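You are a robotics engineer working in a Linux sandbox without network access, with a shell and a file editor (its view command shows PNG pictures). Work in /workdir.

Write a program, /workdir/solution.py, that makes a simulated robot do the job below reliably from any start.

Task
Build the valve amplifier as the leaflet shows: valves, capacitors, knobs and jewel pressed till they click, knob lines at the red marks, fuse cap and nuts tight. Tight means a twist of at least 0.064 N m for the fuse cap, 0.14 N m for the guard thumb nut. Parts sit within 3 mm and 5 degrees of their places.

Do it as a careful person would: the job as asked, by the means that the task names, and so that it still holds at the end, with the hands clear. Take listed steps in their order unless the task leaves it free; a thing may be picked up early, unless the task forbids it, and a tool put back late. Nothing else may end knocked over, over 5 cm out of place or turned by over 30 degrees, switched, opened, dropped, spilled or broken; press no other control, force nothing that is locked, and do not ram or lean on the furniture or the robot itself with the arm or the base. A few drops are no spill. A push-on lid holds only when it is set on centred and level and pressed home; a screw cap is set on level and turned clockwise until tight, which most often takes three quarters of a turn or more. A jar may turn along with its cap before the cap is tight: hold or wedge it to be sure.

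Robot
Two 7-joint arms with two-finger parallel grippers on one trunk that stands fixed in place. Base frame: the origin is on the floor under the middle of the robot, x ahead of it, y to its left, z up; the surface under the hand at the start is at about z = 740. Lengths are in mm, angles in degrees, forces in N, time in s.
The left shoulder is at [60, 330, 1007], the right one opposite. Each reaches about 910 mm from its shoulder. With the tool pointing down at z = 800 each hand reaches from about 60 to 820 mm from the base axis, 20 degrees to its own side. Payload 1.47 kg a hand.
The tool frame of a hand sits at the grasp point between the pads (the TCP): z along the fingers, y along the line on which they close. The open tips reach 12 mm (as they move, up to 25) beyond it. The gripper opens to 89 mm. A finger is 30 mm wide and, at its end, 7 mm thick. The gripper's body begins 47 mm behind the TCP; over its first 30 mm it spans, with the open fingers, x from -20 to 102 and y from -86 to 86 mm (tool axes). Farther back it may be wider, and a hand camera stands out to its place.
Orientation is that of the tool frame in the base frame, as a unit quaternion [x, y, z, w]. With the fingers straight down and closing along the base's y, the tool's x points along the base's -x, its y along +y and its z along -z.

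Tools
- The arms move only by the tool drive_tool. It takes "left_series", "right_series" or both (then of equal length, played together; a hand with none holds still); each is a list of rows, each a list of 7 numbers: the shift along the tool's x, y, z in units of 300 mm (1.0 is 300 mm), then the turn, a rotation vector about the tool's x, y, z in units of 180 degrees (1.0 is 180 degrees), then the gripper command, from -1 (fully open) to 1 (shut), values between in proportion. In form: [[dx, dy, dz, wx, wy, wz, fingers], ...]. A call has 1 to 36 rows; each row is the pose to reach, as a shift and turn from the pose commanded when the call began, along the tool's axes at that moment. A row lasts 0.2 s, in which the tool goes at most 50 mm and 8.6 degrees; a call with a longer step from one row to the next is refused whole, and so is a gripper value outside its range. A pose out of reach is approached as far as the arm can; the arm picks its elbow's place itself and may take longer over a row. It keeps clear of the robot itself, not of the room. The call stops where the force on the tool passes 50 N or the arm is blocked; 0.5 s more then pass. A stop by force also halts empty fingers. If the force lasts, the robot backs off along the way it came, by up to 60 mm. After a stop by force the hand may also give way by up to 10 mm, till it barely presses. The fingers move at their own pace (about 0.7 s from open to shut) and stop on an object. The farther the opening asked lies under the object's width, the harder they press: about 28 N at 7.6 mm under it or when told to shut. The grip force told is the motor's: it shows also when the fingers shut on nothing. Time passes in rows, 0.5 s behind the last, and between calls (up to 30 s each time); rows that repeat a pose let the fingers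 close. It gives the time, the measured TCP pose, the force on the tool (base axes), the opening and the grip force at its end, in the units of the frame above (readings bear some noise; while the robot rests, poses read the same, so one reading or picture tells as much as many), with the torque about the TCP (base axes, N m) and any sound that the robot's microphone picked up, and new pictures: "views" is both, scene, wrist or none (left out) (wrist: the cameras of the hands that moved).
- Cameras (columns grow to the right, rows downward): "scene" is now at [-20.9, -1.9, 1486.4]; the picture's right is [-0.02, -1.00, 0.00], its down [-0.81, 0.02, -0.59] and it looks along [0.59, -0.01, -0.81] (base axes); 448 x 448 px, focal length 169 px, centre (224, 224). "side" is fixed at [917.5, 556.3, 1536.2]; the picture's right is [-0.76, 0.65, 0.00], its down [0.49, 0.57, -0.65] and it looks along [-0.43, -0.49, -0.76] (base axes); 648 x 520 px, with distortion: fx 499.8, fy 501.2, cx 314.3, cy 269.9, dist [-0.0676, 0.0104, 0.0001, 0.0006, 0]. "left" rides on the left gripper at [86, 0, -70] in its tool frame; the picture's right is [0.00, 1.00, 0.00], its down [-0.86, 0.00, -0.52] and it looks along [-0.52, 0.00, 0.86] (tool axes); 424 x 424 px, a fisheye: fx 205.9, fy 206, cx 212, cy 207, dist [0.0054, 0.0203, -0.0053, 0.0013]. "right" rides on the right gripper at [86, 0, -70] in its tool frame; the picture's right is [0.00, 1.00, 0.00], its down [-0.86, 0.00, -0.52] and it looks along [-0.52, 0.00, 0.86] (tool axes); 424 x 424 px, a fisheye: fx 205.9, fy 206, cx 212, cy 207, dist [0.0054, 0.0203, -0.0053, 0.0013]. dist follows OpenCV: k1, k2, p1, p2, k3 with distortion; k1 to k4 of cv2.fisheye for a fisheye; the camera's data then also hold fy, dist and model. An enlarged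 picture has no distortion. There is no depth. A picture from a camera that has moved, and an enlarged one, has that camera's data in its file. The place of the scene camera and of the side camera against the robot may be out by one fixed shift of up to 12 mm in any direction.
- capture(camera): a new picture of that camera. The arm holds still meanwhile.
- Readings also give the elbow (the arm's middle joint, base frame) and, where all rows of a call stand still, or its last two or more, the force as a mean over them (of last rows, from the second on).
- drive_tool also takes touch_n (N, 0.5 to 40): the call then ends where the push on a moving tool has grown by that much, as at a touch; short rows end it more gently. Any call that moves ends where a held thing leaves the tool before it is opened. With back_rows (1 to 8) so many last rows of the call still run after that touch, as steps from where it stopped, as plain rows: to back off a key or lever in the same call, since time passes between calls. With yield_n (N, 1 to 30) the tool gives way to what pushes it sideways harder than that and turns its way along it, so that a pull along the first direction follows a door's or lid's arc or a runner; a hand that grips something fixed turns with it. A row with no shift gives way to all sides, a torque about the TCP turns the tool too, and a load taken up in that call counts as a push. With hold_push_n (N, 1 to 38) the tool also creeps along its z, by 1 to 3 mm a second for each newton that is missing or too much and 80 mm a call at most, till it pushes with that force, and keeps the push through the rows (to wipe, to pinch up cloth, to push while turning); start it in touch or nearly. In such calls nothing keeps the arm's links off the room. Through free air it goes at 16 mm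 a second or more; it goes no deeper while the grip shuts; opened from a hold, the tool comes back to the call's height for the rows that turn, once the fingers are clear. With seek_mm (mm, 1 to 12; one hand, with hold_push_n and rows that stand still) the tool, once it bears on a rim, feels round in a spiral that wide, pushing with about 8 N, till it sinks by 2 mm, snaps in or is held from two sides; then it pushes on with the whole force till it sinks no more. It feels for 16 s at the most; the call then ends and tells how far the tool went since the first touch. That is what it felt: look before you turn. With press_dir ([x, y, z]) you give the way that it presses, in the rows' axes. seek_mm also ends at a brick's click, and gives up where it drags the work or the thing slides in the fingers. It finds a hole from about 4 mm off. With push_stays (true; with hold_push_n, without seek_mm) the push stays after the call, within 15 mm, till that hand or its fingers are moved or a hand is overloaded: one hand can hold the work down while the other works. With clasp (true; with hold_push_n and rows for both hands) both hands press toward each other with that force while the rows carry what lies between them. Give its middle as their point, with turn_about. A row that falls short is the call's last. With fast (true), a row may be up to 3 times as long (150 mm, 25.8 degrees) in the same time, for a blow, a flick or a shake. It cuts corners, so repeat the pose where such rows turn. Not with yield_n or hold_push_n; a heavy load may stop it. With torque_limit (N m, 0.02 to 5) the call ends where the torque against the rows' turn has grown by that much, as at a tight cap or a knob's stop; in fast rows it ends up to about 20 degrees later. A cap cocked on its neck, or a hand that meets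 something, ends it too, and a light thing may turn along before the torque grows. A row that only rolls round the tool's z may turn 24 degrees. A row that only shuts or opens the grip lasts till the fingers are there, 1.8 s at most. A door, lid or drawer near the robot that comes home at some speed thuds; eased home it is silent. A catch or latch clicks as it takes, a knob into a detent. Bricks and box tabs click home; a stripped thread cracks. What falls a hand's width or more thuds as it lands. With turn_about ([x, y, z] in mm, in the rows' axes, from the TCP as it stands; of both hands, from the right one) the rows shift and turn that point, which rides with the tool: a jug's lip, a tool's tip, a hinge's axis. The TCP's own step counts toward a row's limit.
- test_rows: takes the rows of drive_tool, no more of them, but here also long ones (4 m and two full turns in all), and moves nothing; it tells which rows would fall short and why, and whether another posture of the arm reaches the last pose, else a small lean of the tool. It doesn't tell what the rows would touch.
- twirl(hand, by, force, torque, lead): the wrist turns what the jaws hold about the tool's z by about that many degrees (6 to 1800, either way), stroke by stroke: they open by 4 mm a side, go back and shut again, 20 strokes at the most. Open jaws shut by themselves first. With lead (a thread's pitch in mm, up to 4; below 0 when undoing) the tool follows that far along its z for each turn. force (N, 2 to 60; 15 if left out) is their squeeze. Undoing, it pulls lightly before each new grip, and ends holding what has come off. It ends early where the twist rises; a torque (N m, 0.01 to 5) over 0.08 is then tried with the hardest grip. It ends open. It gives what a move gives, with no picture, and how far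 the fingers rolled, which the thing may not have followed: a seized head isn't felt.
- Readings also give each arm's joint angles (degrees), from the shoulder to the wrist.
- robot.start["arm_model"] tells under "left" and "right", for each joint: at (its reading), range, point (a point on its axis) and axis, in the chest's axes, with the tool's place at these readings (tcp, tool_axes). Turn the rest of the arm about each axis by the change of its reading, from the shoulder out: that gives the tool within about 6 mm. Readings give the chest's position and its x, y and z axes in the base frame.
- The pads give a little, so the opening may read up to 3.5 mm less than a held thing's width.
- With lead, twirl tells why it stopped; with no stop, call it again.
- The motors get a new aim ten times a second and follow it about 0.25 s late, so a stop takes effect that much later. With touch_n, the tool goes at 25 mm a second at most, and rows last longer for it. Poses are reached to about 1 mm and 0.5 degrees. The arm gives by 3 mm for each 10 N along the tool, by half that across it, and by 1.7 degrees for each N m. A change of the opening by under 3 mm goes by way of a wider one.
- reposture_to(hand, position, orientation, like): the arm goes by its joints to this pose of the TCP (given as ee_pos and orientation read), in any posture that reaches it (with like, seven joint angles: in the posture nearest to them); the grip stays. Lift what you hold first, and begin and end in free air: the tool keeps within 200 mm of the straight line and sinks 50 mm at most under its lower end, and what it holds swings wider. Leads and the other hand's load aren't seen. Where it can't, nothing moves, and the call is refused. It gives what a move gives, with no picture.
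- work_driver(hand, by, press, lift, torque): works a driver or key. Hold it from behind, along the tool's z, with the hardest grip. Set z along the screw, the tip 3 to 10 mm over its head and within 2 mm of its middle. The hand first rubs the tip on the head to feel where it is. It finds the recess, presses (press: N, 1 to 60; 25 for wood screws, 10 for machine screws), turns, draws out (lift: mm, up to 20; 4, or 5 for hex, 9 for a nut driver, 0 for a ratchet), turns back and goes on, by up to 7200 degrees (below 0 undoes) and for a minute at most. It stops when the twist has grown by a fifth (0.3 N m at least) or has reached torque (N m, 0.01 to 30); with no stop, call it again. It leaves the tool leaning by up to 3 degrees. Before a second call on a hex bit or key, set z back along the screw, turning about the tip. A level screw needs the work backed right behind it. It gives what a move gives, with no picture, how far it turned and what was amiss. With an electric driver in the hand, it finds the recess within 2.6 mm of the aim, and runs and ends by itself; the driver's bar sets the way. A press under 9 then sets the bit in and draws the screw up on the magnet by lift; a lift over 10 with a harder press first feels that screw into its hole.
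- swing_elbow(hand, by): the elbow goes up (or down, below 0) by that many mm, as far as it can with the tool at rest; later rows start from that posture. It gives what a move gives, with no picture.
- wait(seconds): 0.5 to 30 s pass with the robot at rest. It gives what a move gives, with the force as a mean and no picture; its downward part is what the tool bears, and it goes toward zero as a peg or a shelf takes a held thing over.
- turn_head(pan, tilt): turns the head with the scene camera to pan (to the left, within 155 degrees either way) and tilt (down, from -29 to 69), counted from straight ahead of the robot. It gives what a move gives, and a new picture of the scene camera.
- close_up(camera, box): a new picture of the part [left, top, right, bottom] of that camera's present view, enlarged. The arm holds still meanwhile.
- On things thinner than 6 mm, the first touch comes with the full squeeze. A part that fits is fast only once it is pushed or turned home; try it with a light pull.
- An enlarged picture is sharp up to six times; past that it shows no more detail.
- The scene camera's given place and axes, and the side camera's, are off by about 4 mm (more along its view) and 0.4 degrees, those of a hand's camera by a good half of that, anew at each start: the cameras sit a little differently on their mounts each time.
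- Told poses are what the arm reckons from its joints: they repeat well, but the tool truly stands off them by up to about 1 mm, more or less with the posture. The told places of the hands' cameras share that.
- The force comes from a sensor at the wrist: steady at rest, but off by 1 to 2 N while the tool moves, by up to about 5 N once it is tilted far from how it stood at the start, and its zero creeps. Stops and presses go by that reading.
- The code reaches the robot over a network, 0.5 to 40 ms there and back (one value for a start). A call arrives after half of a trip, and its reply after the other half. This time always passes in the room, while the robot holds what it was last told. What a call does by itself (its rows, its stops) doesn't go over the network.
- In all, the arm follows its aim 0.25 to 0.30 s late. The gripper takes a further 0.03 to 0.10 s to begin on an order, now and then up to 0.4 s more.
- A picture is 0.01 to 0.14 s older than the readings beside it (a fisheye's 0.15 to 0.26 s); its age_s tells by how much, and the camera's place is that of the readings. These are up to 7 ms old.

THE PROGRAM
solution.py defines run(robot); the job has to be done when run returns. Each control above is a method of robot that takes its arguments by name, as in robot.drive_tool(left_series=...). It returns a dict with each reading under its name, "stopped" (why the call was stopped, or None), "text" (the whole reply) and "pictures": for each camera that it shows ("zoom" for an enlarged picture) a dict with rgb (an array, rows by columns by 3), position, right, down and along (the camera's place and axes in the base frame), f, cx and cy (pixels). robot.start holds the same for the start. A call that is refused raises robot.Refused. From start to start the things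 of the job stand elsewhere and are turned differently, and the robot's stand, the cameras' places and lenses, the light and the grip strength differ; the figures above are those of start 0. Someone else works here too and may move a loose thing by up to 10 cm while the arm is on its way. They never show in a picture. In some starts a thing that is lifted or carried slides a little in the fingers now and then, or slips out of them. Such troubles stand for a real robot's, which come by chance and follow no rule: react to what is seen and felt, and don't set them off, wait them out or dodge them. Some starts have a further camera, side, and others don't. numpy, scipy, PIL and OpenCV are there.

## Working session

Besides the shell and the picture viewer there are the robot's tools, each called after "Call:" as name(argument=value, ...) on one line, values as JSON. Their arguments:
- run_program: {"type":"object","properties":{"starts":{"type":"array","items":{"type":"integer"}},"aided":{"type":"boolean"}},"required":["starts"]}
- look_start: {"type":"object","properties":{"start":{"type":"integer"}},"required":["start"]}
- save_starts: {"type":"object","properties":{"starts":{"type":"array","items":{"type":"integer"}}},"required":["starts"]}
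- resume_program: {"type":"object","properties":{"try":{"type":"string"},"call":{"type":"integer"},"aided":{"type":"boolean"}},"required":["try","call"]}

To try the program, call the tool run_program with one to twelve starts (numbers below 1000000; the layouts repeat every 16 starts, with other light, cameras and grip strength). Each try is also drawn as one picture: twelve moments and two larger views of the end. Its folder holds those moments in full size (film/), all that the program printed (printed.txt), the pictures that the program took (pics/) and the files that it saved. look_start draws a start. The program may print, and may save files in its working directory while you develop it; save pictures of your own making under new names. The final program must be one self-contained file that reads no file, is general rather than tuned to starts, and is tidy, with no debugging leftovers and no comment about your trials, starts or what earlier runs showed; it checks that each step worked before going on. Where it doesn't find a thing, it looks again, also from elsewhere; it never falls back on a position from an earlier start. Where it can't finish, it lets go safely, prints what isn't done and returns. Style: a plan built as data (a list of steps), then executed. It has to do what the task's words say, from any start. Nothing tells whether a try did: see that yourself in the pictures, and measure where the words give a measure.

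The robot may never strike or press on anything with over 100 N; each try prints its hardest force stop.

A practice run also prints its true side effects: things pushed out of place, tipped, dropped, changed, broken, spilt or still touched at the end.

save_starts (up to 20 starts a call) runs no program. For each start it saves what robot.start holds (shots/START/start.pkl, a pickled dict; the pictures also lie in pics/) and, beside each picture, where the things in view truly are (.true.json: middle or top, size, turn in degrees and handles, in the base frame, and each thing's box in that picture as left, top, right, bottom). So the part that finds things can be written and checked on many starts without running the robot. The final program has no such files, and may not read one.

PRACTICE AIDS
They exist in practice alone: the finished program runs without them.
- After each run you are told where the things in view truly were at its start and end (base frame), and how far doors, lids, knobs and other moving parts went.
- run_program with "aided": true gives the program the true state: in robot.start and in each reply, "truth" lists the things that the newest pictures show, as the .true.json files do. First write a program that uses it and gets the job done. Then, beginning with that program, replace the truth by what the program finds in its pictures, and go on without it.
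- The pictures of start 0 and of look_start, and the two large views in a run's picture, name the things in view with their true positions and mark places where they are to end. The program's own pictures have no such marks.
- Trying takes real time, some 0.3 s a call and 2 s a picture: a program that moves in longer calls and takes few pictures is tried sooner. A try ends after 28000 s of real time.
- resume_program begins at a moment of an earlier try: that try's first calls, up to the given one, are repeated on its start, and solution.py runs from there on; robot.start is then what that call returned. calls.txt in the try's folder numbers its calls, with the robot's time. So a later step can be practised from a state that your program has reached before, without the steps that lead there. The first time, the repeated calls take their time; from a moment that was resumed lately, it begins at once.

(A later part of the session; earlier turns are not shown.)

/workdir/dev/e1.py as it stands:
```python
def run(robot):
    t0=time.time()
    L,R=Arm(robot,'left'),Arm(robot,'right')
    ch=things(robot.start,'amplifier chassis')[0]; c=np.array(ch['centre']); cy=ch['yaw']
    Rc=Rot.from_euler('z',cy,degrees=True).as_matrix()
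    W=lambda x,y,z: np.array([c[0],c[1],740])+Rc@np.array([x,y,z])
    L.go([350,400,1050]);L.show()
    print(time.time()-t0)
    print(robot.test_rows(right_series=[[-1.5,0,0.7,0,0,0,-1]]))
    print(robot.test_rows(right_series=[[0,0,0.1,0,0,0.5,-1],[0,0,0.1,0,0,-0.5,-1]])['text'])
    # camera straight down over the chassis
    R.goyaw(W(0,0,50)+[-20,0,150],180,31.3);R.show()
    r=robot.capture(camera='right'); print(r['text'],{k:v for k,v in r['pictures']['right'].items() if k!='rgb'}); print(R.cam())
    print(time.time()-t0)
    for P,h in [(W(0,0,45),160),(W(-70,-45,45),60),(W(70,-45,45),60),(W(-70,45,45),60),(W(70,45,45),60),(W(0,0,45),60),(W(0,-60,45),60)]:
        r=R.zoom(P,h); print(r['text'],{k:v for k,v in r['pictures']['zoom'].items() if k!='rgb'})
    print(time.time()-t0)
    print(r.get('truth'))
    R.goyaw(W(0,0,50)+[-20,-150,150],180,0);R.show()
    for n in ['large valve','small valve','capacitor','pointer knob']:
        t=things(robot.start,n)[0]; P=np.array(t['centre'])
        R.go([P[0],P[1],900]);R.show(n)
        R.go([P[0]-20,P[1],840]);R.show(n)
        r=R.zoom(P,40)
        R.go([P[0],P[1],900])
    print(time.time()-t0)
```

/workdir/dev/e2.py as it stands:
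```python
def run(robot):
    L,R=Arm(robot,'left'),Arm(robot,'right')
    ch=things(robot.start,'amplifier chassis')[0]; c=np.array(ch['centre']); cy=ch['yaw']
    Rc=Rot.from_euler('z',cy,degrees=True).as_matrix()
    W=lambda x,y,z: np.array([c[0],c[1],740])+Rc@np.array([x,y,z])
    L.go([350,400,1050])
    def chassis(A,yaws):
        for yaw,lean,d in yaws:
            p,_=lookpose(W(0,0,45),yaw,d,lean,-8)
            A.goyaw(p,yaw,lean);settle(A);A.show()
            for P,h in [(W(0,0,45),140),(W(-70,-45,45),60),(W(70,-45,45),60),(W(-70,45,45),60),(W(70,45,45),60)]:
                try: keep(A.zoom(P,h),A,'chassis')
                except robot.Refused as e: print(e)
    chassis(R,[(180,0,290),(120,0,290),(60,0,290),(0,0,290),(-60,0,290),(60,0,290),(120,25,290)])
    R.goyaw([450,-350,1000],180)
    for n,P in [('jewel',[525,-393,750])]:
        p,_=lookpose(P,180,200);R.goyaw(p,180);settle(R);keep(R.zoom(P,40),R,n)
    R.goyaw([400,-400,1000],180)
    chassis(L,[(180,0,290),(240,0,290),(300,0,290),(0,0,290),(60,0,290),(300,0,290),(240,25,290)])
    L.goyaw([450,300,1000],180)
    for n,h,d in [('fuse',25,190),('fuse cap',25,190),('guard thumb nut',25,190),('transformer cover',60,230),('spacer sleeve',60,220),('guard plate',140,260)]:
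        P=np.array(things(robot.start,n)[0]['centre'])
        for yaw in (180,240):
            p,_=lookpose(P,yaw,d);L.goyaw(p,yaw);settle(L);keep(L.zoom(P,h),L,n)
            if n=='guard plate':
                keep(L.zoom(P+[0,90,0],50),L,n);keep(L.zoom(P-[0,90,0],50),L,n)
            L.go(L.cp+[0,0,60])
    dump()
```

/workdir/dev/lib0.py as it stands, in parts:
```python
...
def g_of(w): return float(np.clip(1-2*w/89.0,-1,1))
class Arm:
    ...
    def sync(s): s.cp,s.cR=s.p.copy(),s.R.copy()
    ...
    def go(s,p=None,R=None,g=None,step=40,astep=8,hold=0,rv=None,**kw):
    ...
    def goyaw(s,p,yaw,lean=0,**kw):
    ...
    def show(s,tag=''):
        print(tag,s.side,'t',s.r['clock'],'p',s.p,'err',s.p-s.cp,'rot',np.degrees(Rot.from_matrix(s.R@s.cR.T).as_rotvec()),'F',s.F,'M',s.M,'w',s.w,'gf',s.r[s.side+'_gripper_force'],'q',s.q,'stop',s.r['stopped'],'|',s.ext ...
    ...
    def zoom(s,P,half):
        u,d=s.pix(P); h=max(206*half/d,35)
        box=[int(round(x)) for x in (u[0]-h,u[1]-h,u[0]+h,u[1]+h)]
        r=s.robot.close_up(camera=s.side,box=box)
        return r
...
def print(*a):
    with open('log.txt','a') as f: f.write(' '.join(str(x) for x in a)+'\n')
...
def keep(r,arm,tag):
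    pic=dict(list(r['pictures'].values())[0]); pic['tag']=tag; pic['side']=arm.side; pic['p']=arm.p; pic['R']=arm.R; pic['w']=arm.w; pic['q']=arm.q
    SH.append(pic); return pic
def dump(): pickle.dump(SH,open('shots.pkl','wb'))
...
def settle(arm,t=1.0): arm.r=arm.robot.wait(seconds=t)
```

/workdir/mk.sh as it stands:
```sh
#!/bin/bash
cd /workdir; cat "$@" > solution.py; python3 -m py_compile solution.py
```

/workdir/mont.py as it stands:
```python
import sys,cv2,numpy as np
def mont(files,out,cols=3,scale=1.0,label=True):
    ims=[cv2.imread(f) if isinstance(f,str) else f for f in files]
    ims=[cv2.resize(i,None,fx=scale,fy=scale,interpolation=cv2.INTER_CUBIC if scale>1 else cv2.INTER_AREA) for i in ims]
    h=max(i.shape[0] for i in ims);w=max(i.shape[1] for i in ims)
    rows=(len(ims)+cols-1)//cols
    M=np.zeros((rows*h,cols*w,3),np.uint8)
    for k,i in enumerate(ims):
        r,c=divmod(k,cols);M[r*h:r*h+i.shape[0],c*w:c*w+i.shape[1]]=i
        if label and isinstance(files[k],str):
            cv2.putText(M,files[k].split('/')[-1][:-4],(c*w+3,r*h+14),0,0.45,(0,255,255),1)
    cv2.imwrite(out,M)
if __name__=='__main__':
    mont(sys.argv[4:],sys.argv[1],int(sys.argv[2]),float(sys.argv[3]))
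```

View /workdir/v/a.png

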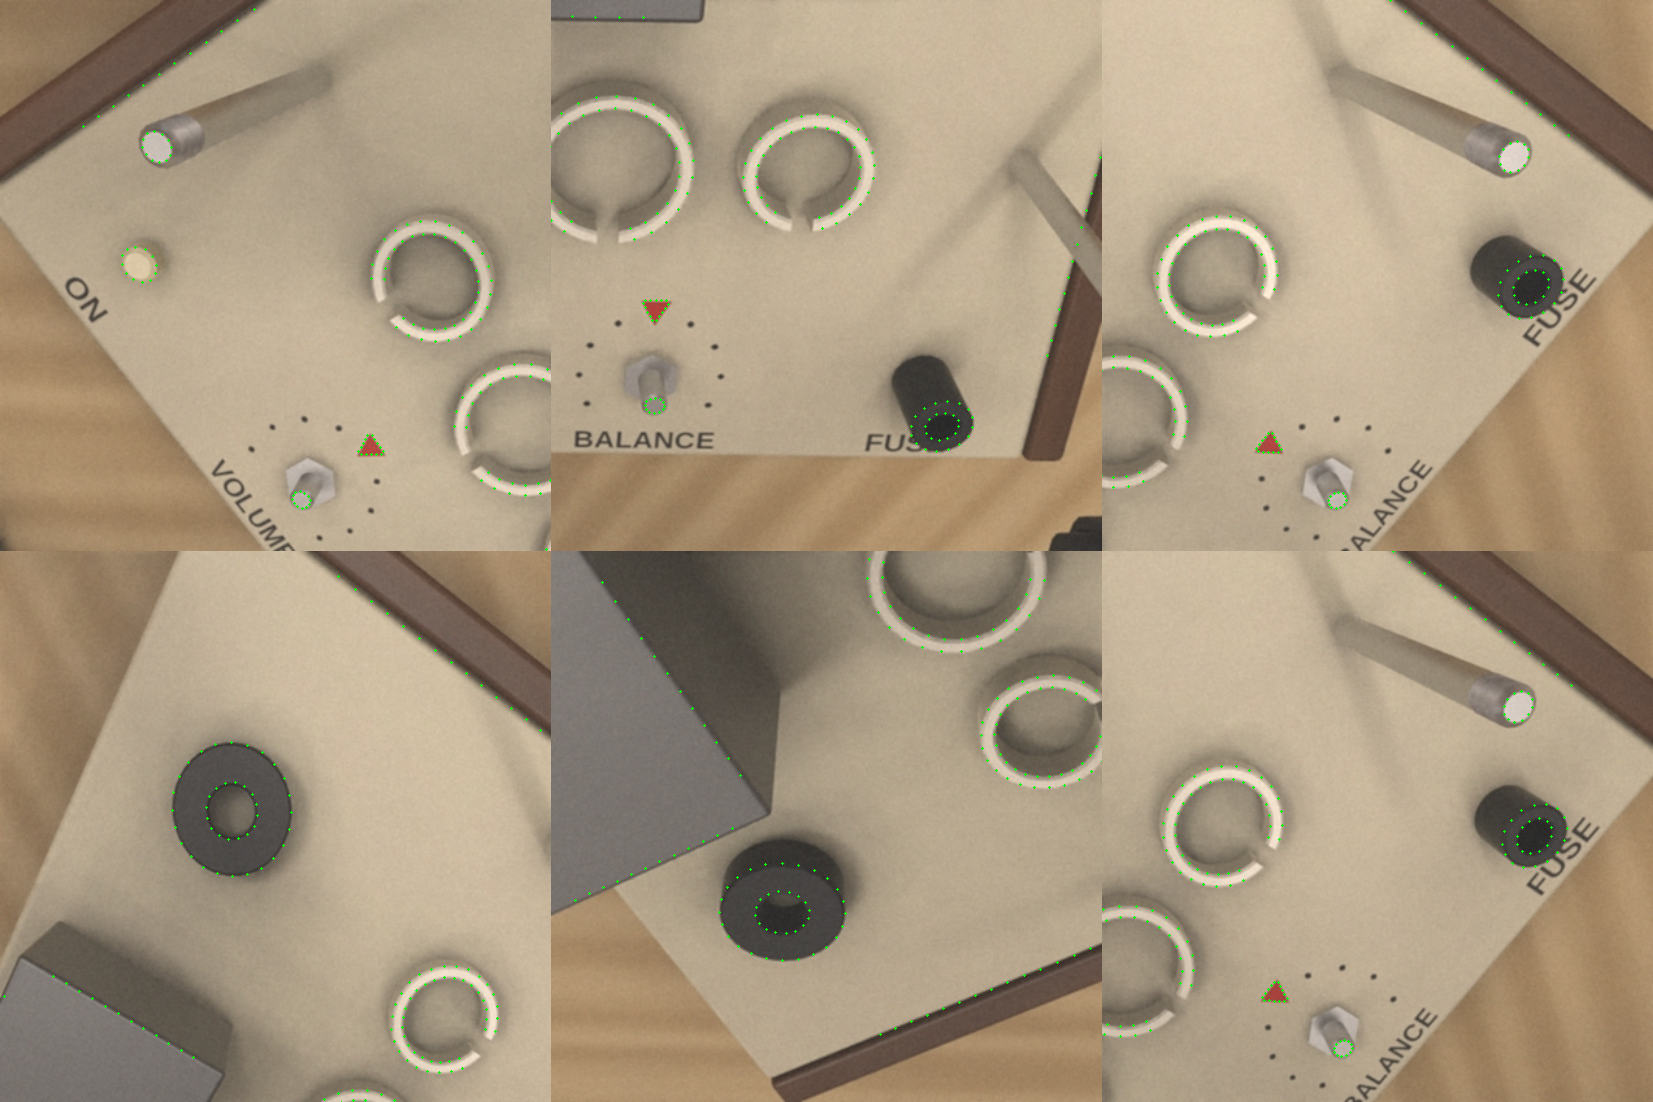

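```bash
cd /workdir
cat >> dev/lib0.py <<'EOF'
def tip(w): return np.sqrt(55**2-(w/2-9)**2)-29.9
def fine(A,p=None,R=None,tol=0.25):
    p=A.cp.copy() if p is None else np.array(p,float)
    A.go(p,R,hold=2)
    for k in range(3):
        e=p-A.p
        if np.abs(e).max()<tol: break
        A.go(A.cp+e,hold=2)
def truth(robot,A,name=None):
    r=robot.capture(camera='side')
    T=[t for t in r['truth'] if name is None or t['name']==name]
    print('  truth',[(t['centre'],t['yaw'],t['tilt']) for t in T]); return T
def pick(A,xy,ztip,yaw,w,g=1.0,high=960):
    A.go([A.cp[0],A.cp[1],high]); A.goyaw([xy[0],xy[1],high],yaw,g=g_of(w+14))
    z=ztip+tip(w)
    fine(A,[xy[0],xy[1],z+40]); A.go(A.cp-[0,0,40],step=20,hold=2);A.show('at')
    A.go(g=g,hold=1);A.show('shut')
    A.go(A.cp+[0,0,20],step=10);A.go([A.cp[0],A.cp[1],high]);A.show('up')
    return z
def push(A,n,rows=5,**kw):
    A.go(hold=rows,hold_push_n=n,**kw);A.show('push %s %s'%(n,kw))
def leave(A,w,high=960):
    A.go(g=g_of(w+10),hold=1);A.show('open');A.go([A.cp[0],A.cp[1],high])
EOF
cat > dev/e3.py <<'EOF'
def run(robot):
    L,R=Arm(robot,'left'),Arm(robot,'right')
    c=np.array([479.1,-27.6,740]); cy=29
    Rc=Rot.from_euler('z',cy,degrees=True).as_matrix()
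    W=lambda x,y,z: c+Rc@np.array([x,y,z])
    L.go([350,400,1050])
    def put(A,name,xy,z0,h,w,depth,yaw,X,Y,zseat,zrim,pyaw,g=1.0,force=(8,15,22,30),seek=True):
        print('=====',name)
        z=pick(A,xy,z0+h-depth,yaw,w,g); off=z-z0
        keep(A.zoom(A.p+[0,0,-30],45),A,name)
        P=W(X,Y,zrim)
        A.goyaw([P[0],P[1],990],pyaw); fine(A,P+[0,0,off+8]);A.show('hover')
        keep(A.zoom(P+[0,0,10],35),A,name)
        A.go(A.cp-[0,0,10+zrim-zseat],step=3,touch_n=3);A.show('touch');print('   foot z',A.p[2]-off-740,'rim',zrim,'seat',zseat)
        if seek and A.p[2]-off-740>zrim-2:
            push(A,8,seek_mm=3);print('   foot z',A.p[2]-off-740)
        for f in force:
            push(A,f);print('   foot z',A.p[2]-off-740)
            if 'click' in A.r['text']: break
        leave(A,w);keep(A.zoom(P+[0,0,10],45),A,name);truth(robot,A,name)
    put(R,'capacitor',(593,-379),746,55,25,25,180,78,60,45,55,cy+0)
    put(R,'large valve',(662,-260),746,72,28,32,-62+180,22,-12,45,54,cy+180)
    put(R,'small valve',(589,-262),746,55,21,26,-107,64,-12,45,54,cy)
    put(R,'pointer knob',(519,-266),746,18,26,15,-57-90,35,-70,48,58.5,cy-90)
    R.goyaw([400,-400,1000],180)
    put(L,'transformer cover',(612,360),746,50,58,25,270,0,60,45,89,cy+180,force=(5,))
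    put(L,'fuse',(542,200),746,32,6,12,180,100,-70,45,65,cy-90,force=(4,))
    put(L,'spacer sleeve',(620,200),746,85,16,25,180,112,-12,45,147,cy-90,force=(4,))
    dump()
EOF
./mk.sh dev/lib0.py dev/e3.py
```

```text
(no output)
```

Call:
run_program(starts=[0], aided=true)

```text
start 0: the program ran to its end; ended at 291 s after 177 calls; force stops 0; side effects: none; picture: runs/005_start0/film.png
truly, at the start (base frame, mm): amplifier chassis middle [479.0, -28.0, 815.0], turned 29.0 degrees; guard plate middle [700.0, 285.0, 757.0], turned -90.0 degrees; transformer cover middle [612.0, 360.0, 771.0], turned -90.0 degrees; fuse middle [542.0, 200.0, 762.0], turned -90.0 degrees; spacer sleeve middle [620.0, 260.0, 788.0], turned -90.0 degrees; spacer sleeve middle [620.0, 200.0, 788.0], turned -90.0 degrees; fuse cap middle [420.0, 210.0, 751.0], turned 145.0 degrees; guard thumb nut middle [530.0, 361.0, 753.0], turned -24.0 degrees; guard thumb nut middle [452.0, 350.0, 747.0], turned -78.0 degrees; large valve middle [662.0, -260.0, 782.0], turned -62.0 degrees; small valve middle [589.0, -262.0, 773.0], turned -107.0 degrees; capacitor middle [593.0, -379.0, 773.0], turned 74.0 degrees; pointer knob middle [519.0, -266.0, 755.0], turned -57.0 degrees; large valve middle [812.0, -312.0, 776.0], turned -162.0 degrees; small valve middle [594.0, -336.0, 773.0], turned -32.0 degrees; capacitor middle [750.0, -347.0, 767.0], turned 61.0 degrees
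truly, at the end (base frame, mm): amplifier chassis middle [479.0, -28.0, 815.0], turned 29.0 degrees; guard plate middle [700.0, 285.0, 757.0], turned -90.0 degrees; transformer cover middle [450.0, 25.0, 814.0], turned -151.0 degrees; spacer sleeve middle [620.0, 260.0, 788.0], turned -90.0 degrees; spacer sleeve middle [583.0, 16.0, 831.0], turned 18.0 degrees; fuse cap middle [420.0, 210.0, 751.0], turned 145.0 degrees; guard thumb nut middle [530.0, 361.0, 753.0], turned -24.0 degrees; guard thumb nut middle [452.0, 350.0, 747.0], turned -78.0 degrees; large valve middle [506.0, -28.0, 826.0], turned 29.0 degrees; small valve middle [543.0, -5.0, 821.0], turned 36.0 degrees; capacitor middle [518.0, 63.0, 818.0], turned -72.0 degrees; pointer knob middle [544.0, -72.0, 801.0], turned 30.0 degrees; large valve middle [812.0, -312.0, 776.0], turned -162.0 degrees; small valve middle [593.0, -336.0, 773.0], turned -32.0 degrees; capacitor middle [750.0, -347.0, 767.0], turned 61.0 degrees; pointer knob middle [501.0, -322.0, 755.0], turned 147.0 degrees
```

```bash
cd /workdir; D=$(ls -d runs/* | tail -1); cat $D/log.txt | sed -E 's/ rot \[[^]]*\]//; s/ q \[[^]]*\]//; s/(left|right) joints allow[^]]*\]//; s/  +/ /g' | grep -v -E '^(at|up|open) ' | cut -c1-330
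```

```text
===== capacitor
shut right t 13.0 p [ 593. -379. 800.7] err [-0.2 -0.6 -0.25] F [-0.2 -0.3 0.6] M [ 0. -0.03 -0.01] w 24.8 gf 27.8 stop None | 
hover right t 25.0 p [518.7 62.5 857.2] err [ 0.07 -0.67 -0.45] F [ 0.3 -0.2 -0.3] M [0.02 0.04 0. ] w 24.8 gf 28.2 stop None | 
touch right t 26.2 p [519. 62.5 853.6] err [0. 0. 0.] F [0.3 0.4 0.2] M [-0.05 0.02 -0.01] w 24.8 gf 28.0 stop stopped in row 3 (right hand): the force on the tool changed by as much as was asked; the commanded pose now lies on the row's line, as far along as the tool got | / stopped in row 3 (right hand): the force on the tool 
 foot z 58.61147660940401 rim 55 seat 45
push 8 {'seek_mm': 3} right t 40.2 p [516.6 64. 845.7] err [0. 0. 0.] F [-0.2 -1. 0.2] M [ 0.08 -0.03 0.01] w 24.8 gf 27.9 stop stopped in row 6 (right hand): it sank and bears again, or is held from two sides; the commanded pose is now the measured one | / the right tool went since the first touch: [-2.2, 1.2, -7.9] / stopped i
 foot z 50.71147660940403
push 8 {} right t 42.0 p [516.7 64.1 845. ] err [0. 0. 0.] F [-1.2 -2.8 7.8] M [-0.13 0.12 0. ] w 24.8 gf 28.0 stop None | / heard: snap
 foot z 50.011476609403985
push 15 {} right t 43.7 p [516.7 64. 844.1] err [0. 0. 0.] F [-3.4 -5.9 15.4] M [-0.22 0.17 -0.01] w 24.8 gf 27.9 stop None | 
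 foot z 49.11147660940401
push 22 {} right t 45.5 p [517.5 64.3 842.9] err [0. 0. 0.] F [-4.2 -7.2 20.8] M [-0.13 0.03 -0.04] w 24.8 gf 28.0 stop None | 
 foot z 47.91147660940396
push 30 {} right t 47.3 p [519.8 65.1 826.9] err [0. 0. 0.] F [ 0.3 -4.2 20.5] M [ 0.03 0.12 -0.01] w 24.8 gf 27.7 stop None | 
 foot z 31.911476609403962
 truth [([518.0, 63.0, 818.0], -72.0, 0), ([750.0, -347.0, 767.0], 61.0, 0)]
===== large valve
shut right t 62.0 p [ 662.3 -260.5 811.5] err [ -1.7 -1.2 -11.49] F [0.3 0.6 0.4] M [ 0. -0.09 0. ] w 27.2 gf 27.9 stop None | 
hover right t 72.5 p [503.8 -27.4 867.5] err [ -2.24 -1.58 -12.19] F [-0.3 -0.1 -0.5] M [ 0.01 -0.05 0. ] w 26.8 gf 28.0 stop None | 
touch right t 73.8 p [503.9 -27.2 862.3] err [0. 0. 0.] F [-0.1 -0.1 -0.3] M [ 0.04 -0.04 0. ] w 26.8 gf 27.8 stop stopped in row 4 (right hand): the force on the tool changed by as much as was asked; the commanded pose now lies on the row's line, as far along as the tool got | / stopped in row 4 (right hand): the force on the t
 foot z 57.42774424948334 rim 54 seat 45
push 8 {'seek_mm': 3} right t 86.0 p [506.6 -23.8 854.4] err [0. 0. 0.] F [ 0.2 -0.3 0.1] M [ 0.05 -0.01 -0.04] w 26.8 gf 28.0 stop stopped in row 6 (right hand): it sank and bears again, or is held from two sides; the commanded pose is now the measured one | / the right tool went since the first touch: [2.7, 3.2, -7.8] / heard:
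 foot z 49.52774424948336
push 8 {} right t 87.8 p [506.6 -23.6 854.1] err [0. 0. 0.] F [-1.5 -2.6 6.6] M [-0.06 0.05 -0.01] w 26.8 gf 27.7 stop None | 
 foot z 49.22774424948341
push 15 {} right t 89.5 p [506.5 -23.5 854. ] err [0. 0. 0.] F [-3.7 -5.3 15.2] M [-0.21 0.09 0. ] w 26.8 gf 28.4 stop None | 
 foot z 49.127744249483385
push 22 {} right t 91.3 p [506.6 -23.5 854. ] err [0. 0. 0.] F [-4.8 -6.3 21.5] M [-0.17 0.11 -0.01] w 26.8 gf 27.8 stop None | 
 foot z 49.127744249483385
push 30 {} right t 93.0 p [508.3 -22.7 846.9] err [0. 0. 0.] F [-2.2 -5. 26.1] M [-0.18 0.07 0. ] w 26.8 gf 27.9 stop None | 
 foot z 42.02774424948336
 truth [([506.0, -28.0, 826.0], 29.0, 3), ([812.0, -312.0, 776.0], -162.0, 0)]
===== small valve
shut right t 113.7 p [ 588.4 -262.5 799.6] err [ -1.5 -2. -16.22] F [ 0.6 -0.5 0.4] M [ 0.04 -0.01 0. ] w 20.0 gf 28.0 stop None | 
hover right t 125.4 p [541.4 -7.4 855.4] err [ -1.27 -1.73 -17.12] F [ 0.2 -0.3 -0.2] M [0.03 0.03 0. ] w 20.0 gf 28.1 stop None | 
touch right t 126.8 p [540.6 -6.8 849.4] err [0. 0. 0.] F [0.4 0.6 0.2] M [ 0.01 -0.03 0.02] w 20.0 gf 27.4 stop stopped in row 5 (right hand): the force on the tool changed by as much as was asked; the commanded pose now lies on the row's line, as far along as the tool got | / stopped in row 5 (right hand): the force on the too
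 foot z 55.32045835040094 rim 54 seat 45
push 8 {'seek_mm': 3} right t 144.0 p [540.8 -5.2 848. ] err [0. 0. 0.] F [-0.4 -1.4 7.9] M [-0.09 0.17 0.01] w 19.5 gf 28.1 stop None | / the right tool went since the first touch: [0.0, 1.3, -1.1]
 foot z 53.92045835040096
push 8 {} right t 145.8 p [542.1 -4.8 845.6] err [0. 0. 0.] F [1.6 0.1 6. ] M [ 0.03 -0.14 0.01] w 19.5 gf 28.2 stop None | 
 foot z 51.520458350400986
push 15 {} right t 147.5 p [541.6 -4.6 844.7] err [0. 0. 0.] F [-0.9 -2.6 14.2] M [-0.17 -0.04 -0.01] w 19.5 gf 27.7 stop None | 
 foot z 50.62045835040101
push 22 {} right t 149.3 p [542.2 -3.7 843.9] err [0. 0. 0.] F [-2. -3.9 21.1] M [-0.33 0.04 -0.04] w 19.5 gf 28.1 stop None | 
 foot z 49.82045835040094
push 30 {} right t 151.1 p [543.4 -2.7 836.9] err [0. 0. 0.] F [ 0.7 -2.4 24.4] M [-0.32 -0.17 0.02] w 20.0 gf 28.0 stop None | 
 foot z 42.82045835040094
 truth [([543.0, -5.0, 821.0], 37.0, 7), ([593.0, -336.0, 773.0], -32.0, 0)]
===== pointer knob
shut right t 167.3 p [ 517.4 -265.8 773.5] err [ -5.2 -2.8 -15.86] F [ 0.2 -0.1 -0.1] M [0.01 0.03 0.01] w 26.0 gf 27.8 stop None | 
hover right t 183.3 p [543.7 -72.2 834.4] err [ -3.49 -3.28 -16.52] F [ 0. -0.2 0.1] M [0.02 0. 0. ] w 26.0 gf 27.4 stop None | 
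touch right t 185.7 p [543.7 -71.9 814.8] err [0. 0. 0.] F [-0.1 0.6 -0.6] M [-0.07 -0.13 -0.04] w 26.0 gf 27.9 stop stopped in row 7 (right hand): the force on the tool changed by as much as was asked; the commanded pose now lies on the row's line, as far along as the tool got | / heard: snap / stopped in row 7 (right hand): th
 foot z 46.84564739238999 rim 58.5 seat 48
push 8 {} right t 187.5 p [543.8 -71.9 814.8] err [0. 0. 0.] F [-4. -3.1 7.9] M [-0.05 -0.06 -0.04] w 26.0 gf 28.0 stop None | 
 foot z 46.84564739238999
push 15 {} right t 189.2 p [543.8 -71.9 814.7] err [0. 0. 0.] F [-5.3 -5.1 14.9] M [-0.09 -0.01 -0.03] w 26.0 gf 28.1 stop None | 
 foot z 46.74564739239008
push 22 {} right t 191.0 p [543.7 -71.9 813.8] err [0. 0. 0.] F [-8. -7.3 21.1] M [-0.1 -0.04 0.02] w 26.0 gf 27.9 stop None | 
 foot z 45.84564739238999
push 30 {} right t 192.8 p [543.7 -71.8 813.7] err [0. 0. 0.] F [-11.3 -9.9 29.2] M [-0.17 -0.03 -0.01] w 26.0 gf 28.8 stop None | 
 foot z 45.74564739239008
 truth [([544.0, -72.0, 801.0], 30.0, 0)]
===== transformer cover
shut left t 216.6 p [611.2 359.8 792.7] err [-1.4 0. -0.14] F [ 0.3 -0.1 0. ] M [0.01 0.03 0.01] w 58.0 gf 27.9 stop None | 
hover left t 224.6 p [450. 25.1 883.1] err [-0.02 0.45 -0.67] F [ 0.1 -0.1 -1. ] M [0.02 0.01 0.01] w 58.0 gf 27.5 stop None | 
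touch left t 228.8 p [450.2 24.4 835.8] err [0. 0. 0.] F [ 0.2 -0.1 0.4] M [ 0.04 -0.01 0. ] w 58.0 gf 28.5 stop stopped in row 18 (left hand): the force on the tool changed by as much as was asked; the commanded pose now lies on the row's line, as far along as the tool got | / stopped in row 18 (left hand): the force on the too
 foot z 49.46524617020191 rim 89 seat 45
push 5 {} left t 230.5 p [450.1 24.4 835.8] err [0. 0. 0.] F [1. 0.5 3.8] M [ 0.08 0.07 -0.01] w 58.0 gf 27.5 stop None | 
 foot z 49.46524617020191
 truth [([450.0, 25.0, 814.0], -151.0, 0)]
===== fuse
shut left t 243.6 p [541.2 200.2 791.1] err [-0.9 0.5 -2.09] F [ 0.2 -0.2 0.4] M [0.03 0.03 0.01] w 6.5 gf 27.1 stop None | 
hover left t 252.4 p [600.6 -40.5 858. ] err [-0.7 0.18 -3.04] F [0.1 0. 0.3] M [0. 0. 0.01] w 6.5 gf 26.8 stop None | 
touch left t 255.0 p [601.1 -41.1 834.2] err [0. 0. 0.] F [ 0.6 -0.8 1.2] M [0.01 0.04 0.01] w 6.5 gf 26.7 stop stopped in row 10 (left hand): the force on the tool changed by as much as was asked; the commanded pose now lies on the row's line, as far along as the tool got | / stopped in row 10 (left hand): the force on the tool
 foot z 49.42825226865352 rim 65 seat 45
push 4 {} left t 256.8 p [601.1 -41.1 834.2] err [0. 0. 0.] F [-1.6 0.7 5.8] M [0. 0.1 0.02] w 6.5 gf 27.3 stop None | 
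 foot z 49.42825226865352
 truth [([600.0, -40.0, 805.0], 29.0, 0)]
===== spacer sleeve
shut left t 271.8 p [619.2 200.2 830.6] err [-0.6 0.5 -2.56] F [ 0.1 -0.2 0.5] M [0.03 0.02 0.01] w 16.0 gf 27.8 stop None | 
hover left t 282.2 p [583.2 17.1 980. ] err [ 0.2 0.69 -2.86] F [ 0. 0.1 -0.1] M [-0.01 0. 0.01] w 16.0 gf 27.9 stop None | 
touch left t 287.4 p [583.2 16.2 917. ] err [0. 0. 0.] F [ 0.8 -1.7 -0.4] M [ 0.01 -0.02 0.02] w 16.0 gf 28.2 stop stopped in row 24 (left hand): the force on the tool changed by as much as was asked; the commanded pose now lies on the row's line, as far along as the tool got | / stopped in row 24 (left hand): the force on the t
 foot z 91.90909166052995 rim 147 seat 45
push 4 {} left t 289.2 p [583.2 16.2 911.1] err [0. 0. 0.] F [ 0.3 -3. 0.5] M [-0.02 -0.01 0.02] w 16.0 gf 27.7 stop None | 
 foot z 86.00909166052998
 truth [([620.0, 260.0, 788.0], -90.0, 0), ([583.0, 16.0, 831.0], 18.0, 0)]
```

```bash
cd /workdir; python3 - <<'EOF'
import pickle,cv2,numpy as np
from mont import mont
S=pickle.load(open('runs/005_start0/shots.pkl','rb'))
ims=[p['rgb'][:,:,::-1].copy() for p in S]
ims=[ims[i] for i in (0,1,3,4,5,7,8,9,10,11,12,13,15,16,18)]
mont(ims,'v/a.png',5,0.75)
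EOF
grep -o "heard: [a-z]*" runs/005_start0/log.txt | sort | uniq -c; grep "push 8 {'seek" runs/005_start0/log.txt | cut -d'|' -f2 | cut -c1-300
```

```text
      1 heard: pop
      3 heard: snap
 right joints allow a turn about the tool's z of: [130.0, -220.0] / the right tool went since the first touch: [-2.2, 1.2, -7.9] / stopped in row 6 (right hand): it sank and bears again, or is held from two sides; the commanded pose is now the measured one
 right joints allow a turn about the tool's z of: [330.0, -40.0] / the right tool went since the first touch: [2.7, 3.2, -7.8] / heard: snap / stopped in row 6 (right hand): it sank and bears again, or is held from two sides; the commanded pose is now the measured one
 right joints allow a turn about the tool's z of: [150.0, -210.0] / the right tool went since the first touch: [0.0, 1.3, -1.1]
```

View /workdir/v/a.png

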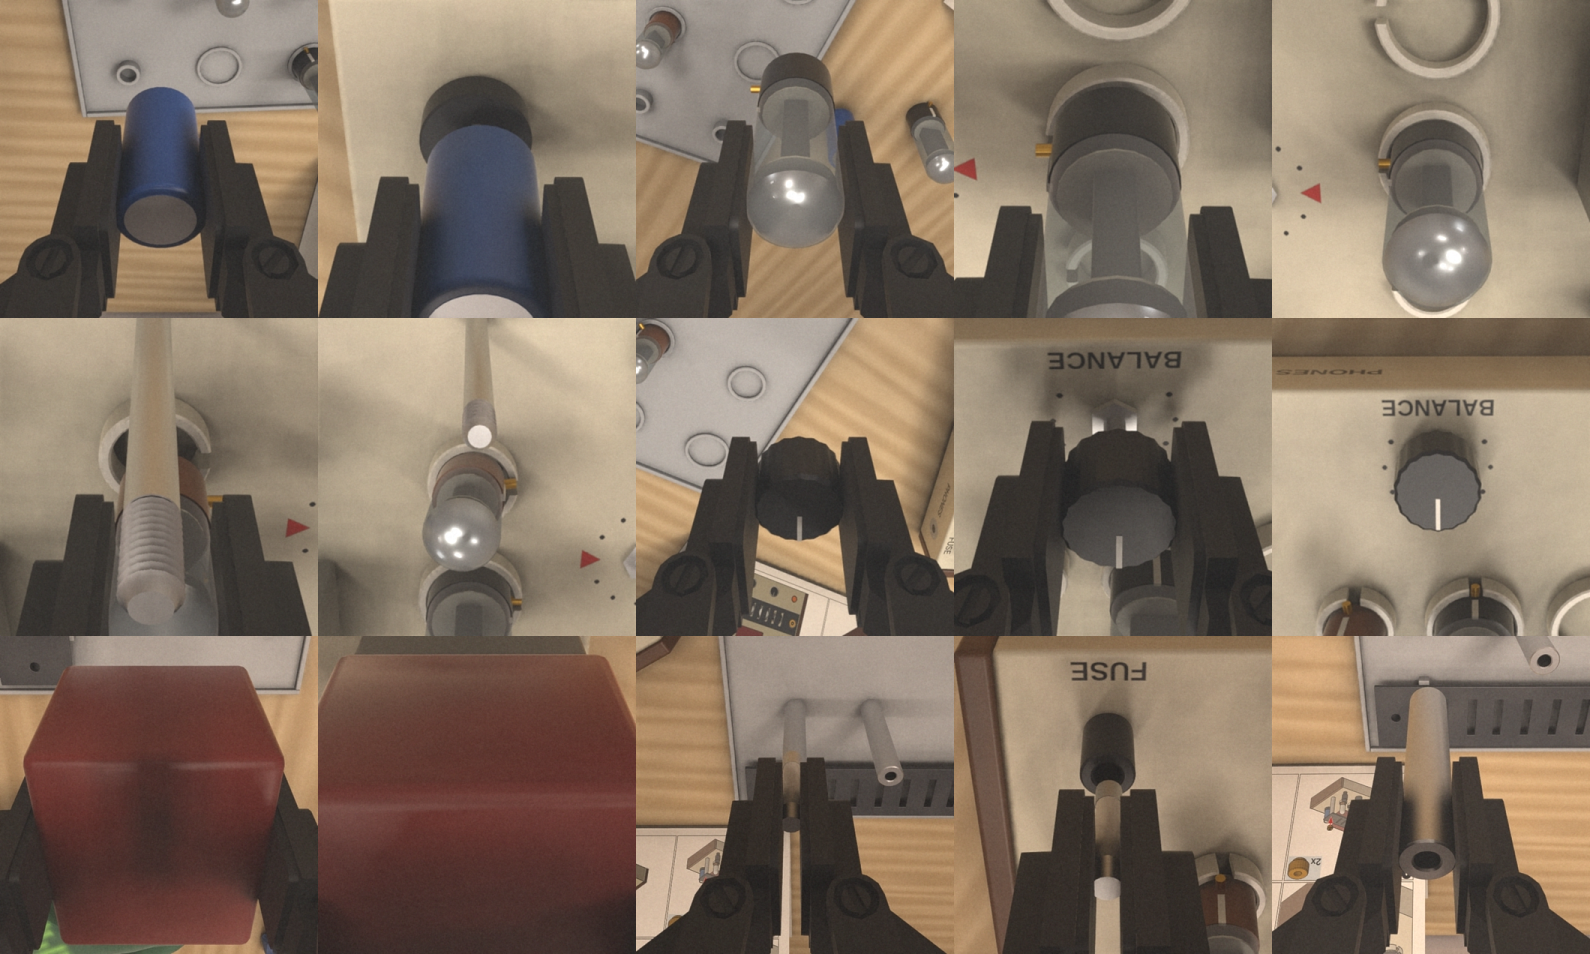

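```bash
cd /workdir; grep -n -B3 "pop" runs/005_start0/log.txt | cut -c1-330; grep -n -E "^(at|up|open)" runs/005_start0/log.txt | sed -E 's/ q \[[^]]*\]//; s/(left|right) joints allow[^]]*\]//; s/  +/ /g' | head -9
```

```text
70-   foot z 45.84564739238999
71-push 30 {} right t 192.8 p [543.7 -71.8 813.7] err [0. 0. 0.] rot [0. 0. 0.] F [-11.3  -9.9  29.2] M [-0.17 -0.03 -0.01] w 26.0 gf 28.8 q [ 159.1  -43.6 -121.9  105.2  -43.5   57.9  116.9] stop None | right joints allow a turn about the tool's z of: [70.0, -300.0]
72-   foot z 45.74564739239008
73:open right t 194.8 p [544.1 -71.6 814.8] err [0.4 0.2 1.1] rot [-0.06  0.57  0.1 ] F [ 0.3 -0.1  0.2] M [0.01 0.04 0.  ] w 36.0 gf 0.1 q [ 159.1  -43.8 -121.7  104.8  -43.1   58.5  116.5] stop None | right joints allow a turn about the tool's z of: [70.0, -300.0] / heard: pop
2:at right t 11.9 p [ 593. -379. 800.5] err [-0.2 -0.6 -0.45] rot [ 0. -0. 0.23] F [ 0. -0.3 -0.1] M [ 0.03 0.01 -0.01] w 38.5 gf 0.1 stop None | 
4:up right t 15.3 p [ 592.7 -378.6 959.9] err [-0.5 -0.2 -0.1] rot [0. 0.11 0.11] F [ 0.3 -0.1 -0.3] M [0.01 0.05 0. ] w 24.8 gf 27.9 stop None | 
18:open right t 49.3 p [519.8 65.1 826.8] err [ 0. 0. -0.1] rot [0.11 0.03 0. ] F [0.2 0.1 0.1] M [-0.02 0.02 0.01] w 34.5 gf 0.0 stop None | 
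21:at right t 60.8 p [ 662.2 -260.7 811.3] err [ -1.8 -1.4 -11.69] rot [-0.31 0.59 0.15] F [0. 0.2 0.3] M [-0.03 -0.01 0. ] w 41.5 gf 0.1 stop None | 
23:up right t 64.2 p [ 662.6 -259.4 948.6] err [ -1.4 -0.1 -11.4] rot [-0.31 0.59 0.15] F [ 0.2 -0.4 0. ] M [0.07 0.04 0. ] w 27.2 gf 27.7 stop None | 
37:open right t 95.0 p [508.2 -22.8 847. ] err [-0.1 -0.1 0.1] rot [0. 0. 0.] F [ 0.1 -0.2 0.6] M [0.02 0.02 0. ] w 37.5 gf 0.0 stop None | 
40:at right t 112.6 p [ 588.3 -262.3 799.6] err [ -1.6 -1.8 -16.22] rot [-0.29 0.78 0.07] F [-0.4 -0.3 0.1] M [ 0.04 -0.06 0. ] w 34.5 gf 0.2 stop None | 
42:up right t 116.0 p [ 589.5 -261.5 943.5] err [ -0.4 -1. -16.5] rot [-0.29 0.78 0.07] F [ 0.1 -0.5 -0.2] M [0.05 0.03 0. ] w 20.0 gf 28.1 stop None | 
56:open right t 152.6 p [543.5 -2.8 837. ] err [ 0.1 -0.1 0.1] rot [-0.08 -0.14 -0. ] F [-0.2 -0.2 0.5] M [ 0.03 -0.04 0.01] w 30.5 gf 0.0 stop None | 
```

```bash
cd /workdir
cat > dev/e4.py <<'EOF'
def run(robot):
    L,R=Arm(robot,'left'),Arm(robot,'right')
    c=np.array([479.1,-27.6,740]); cy=29
    Rc=Rot.from_euler('z',cy,degrees=True).as_matrix()
    W=lambda x,y,z: c+Rc@np.array([x,y,z])
    L.go([350,400,1050])
    print(robot.swing_elbow(hand='right',by=100)['text'])
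    R.goyaw(W(0,-70,200),cy-90);R.go(W(0,-70,115));settle(R)
    def shot(t):
        R.show(t);pic=keep(R.zoom(W(0,-75,49),50),R,t);pic['cp']=R.cp.copy()
    shot('0')
    for d in ([.3,0,0],[-.3,0,0],[0,.3,0],[0,-.3,0],[0,0,-2],[0,0,2]):
        for k in range(5):
            R.go(R.cp+d,hold=1);shot(str(d))
    for k in range(3): settle(R,2);shot('wait')
    R.go(R.cp+[0,0,100]);R.sync()
    # drag the chassis by its transformer
    R.goyaw(W(0,60,230),cy+180,g=g_of(70));R.go(W(0,60,49+22+22),step=20,hold=2);R.go(g=1,hold=1);R.show('grip')
    for k in range(8):
        R.go(R.cp+[-5,0,0],step=2.5);R.show('drag')
    truth(robot,R,'amplifier chassis')
    for k in range(6):
        R.go(R.cp+[0,0,2],step=2.5);R.show('lift')
    truth(robot,R,'amplifier chassis')
    R.go(R.cp+[0,0,-12],step=2.5);R.show('down')
    R.go(R.cp+[-50,0,0],Rot.from_euler('z',-40,degrees=True).as_matrix()@R.cR,step=5,astep=2);R.show('turn')
    truth(robot,R,'amplifier chassis')
    R.go(g=g_of(80),hold=1);R.go(R.cp+[0,0,150])
    truth(robot,R,'amplifier chassis')
    dump()
EOF
./mk.sh dev/lib0.py dev/e4.py
```

```text
(no output)
```

Call:
run_program(starts=[0], aided=true)

```text
start 0: the program ran to its end; ended at 87 s after 100 calls; force stops 0; side effects: none; picture: runs/006_start0/film.png
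truly, at the start (base frame, mm): amplifier chassis middle [479.0, -28.0, 815.0], turned 29.0 degrees; guard plate middle [700.0, 285.0, 757.0], turned -90.0 degrees; transformer cover middle [612.0, 360.0, 771.0], turned -90.0 degrees; fuse middle [542.0, 200.0, 762.0], turned -90.0 degrees; spacer sleeve middle [620.0, 260.0, 788.0], turned -90.0 degrees; spacer sleeve middle [620.0, 200.0, 788.0], turned -90.0 degrees; fuse cap middle [420.0, 210.0, 751.0], turned 145.0 degrees; guard thumb nut middle [530.0, 361.0, 753.0], turned -24.0 degrees; guard thumb nut middle [452.0, 350.0, 747.0], turned -78.0 degrees; large valve middle [662.0, -260.0, 782.0], turned -62.0 degrees; small valve middle [589.0, -262.0, 773.0], turned -107.0 degrees; capacitor middle [593.0, -379.0, 773.0], turned 74.0 degrees; pointer knob middle [519.0, -266.0, 755.0], turned -57.0 degrees; large valve middle [812.0, -312.0, 776.0], turned -162.0 degrees; small valve middle [594.0, -336.0, 773.0], turned -32.0 degrees; capacitor middle [750.0, -347.0, 767.0], turned 61.0 degrees
truly, at the end (base frame, mm): amplifier chassis middle [431.0, -30.0, 815.0], turned 25.0 degrees; guard plate middle [700.0, 285.0, 757.0], turned -90.0 degrees; transformer cover middle [612.0, 360.0, 771.0], turned -90.0 degrees; fuse middle [542.0, 200.0, 762.0], turned -90.0 degrees; spacer sleeve middle [620.0, 260.0, 788.0], turned -90.0 degrees; spacer sleeve middle [620.0, 200.0, 788.0], turned -90.0 degrees; fuse cap middle [420.0, 210.0, 751.0], turned 145.0 degrees; guard thumb nut middle [530.0, 361.0, 753.0], turned -24.0 degrees; guard thumb nut middle [452.0, 350.0, 747.0], turned -78.0 degrees; large valve middle [662.0, -260.0, 782.0], turned -62.0 degrees; small valve middle [589.0, -262.0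, 773.0], turned -107.0 degrees; capacitor middle [593.0, -379.0, 773.0], turned 74.0 degrees; pointer knob middle [519.0, -266.0, 755.0], turned -57.0 degrees; large valve middle [812.0, -312.0, 776.0], turned -162.0 degrees; small valve middle [594.0, -336.0, 773.0], turned -32.0 degrees; capacitor middle [750.0, -347.0, 767.0], turned 61.0 degrees
```

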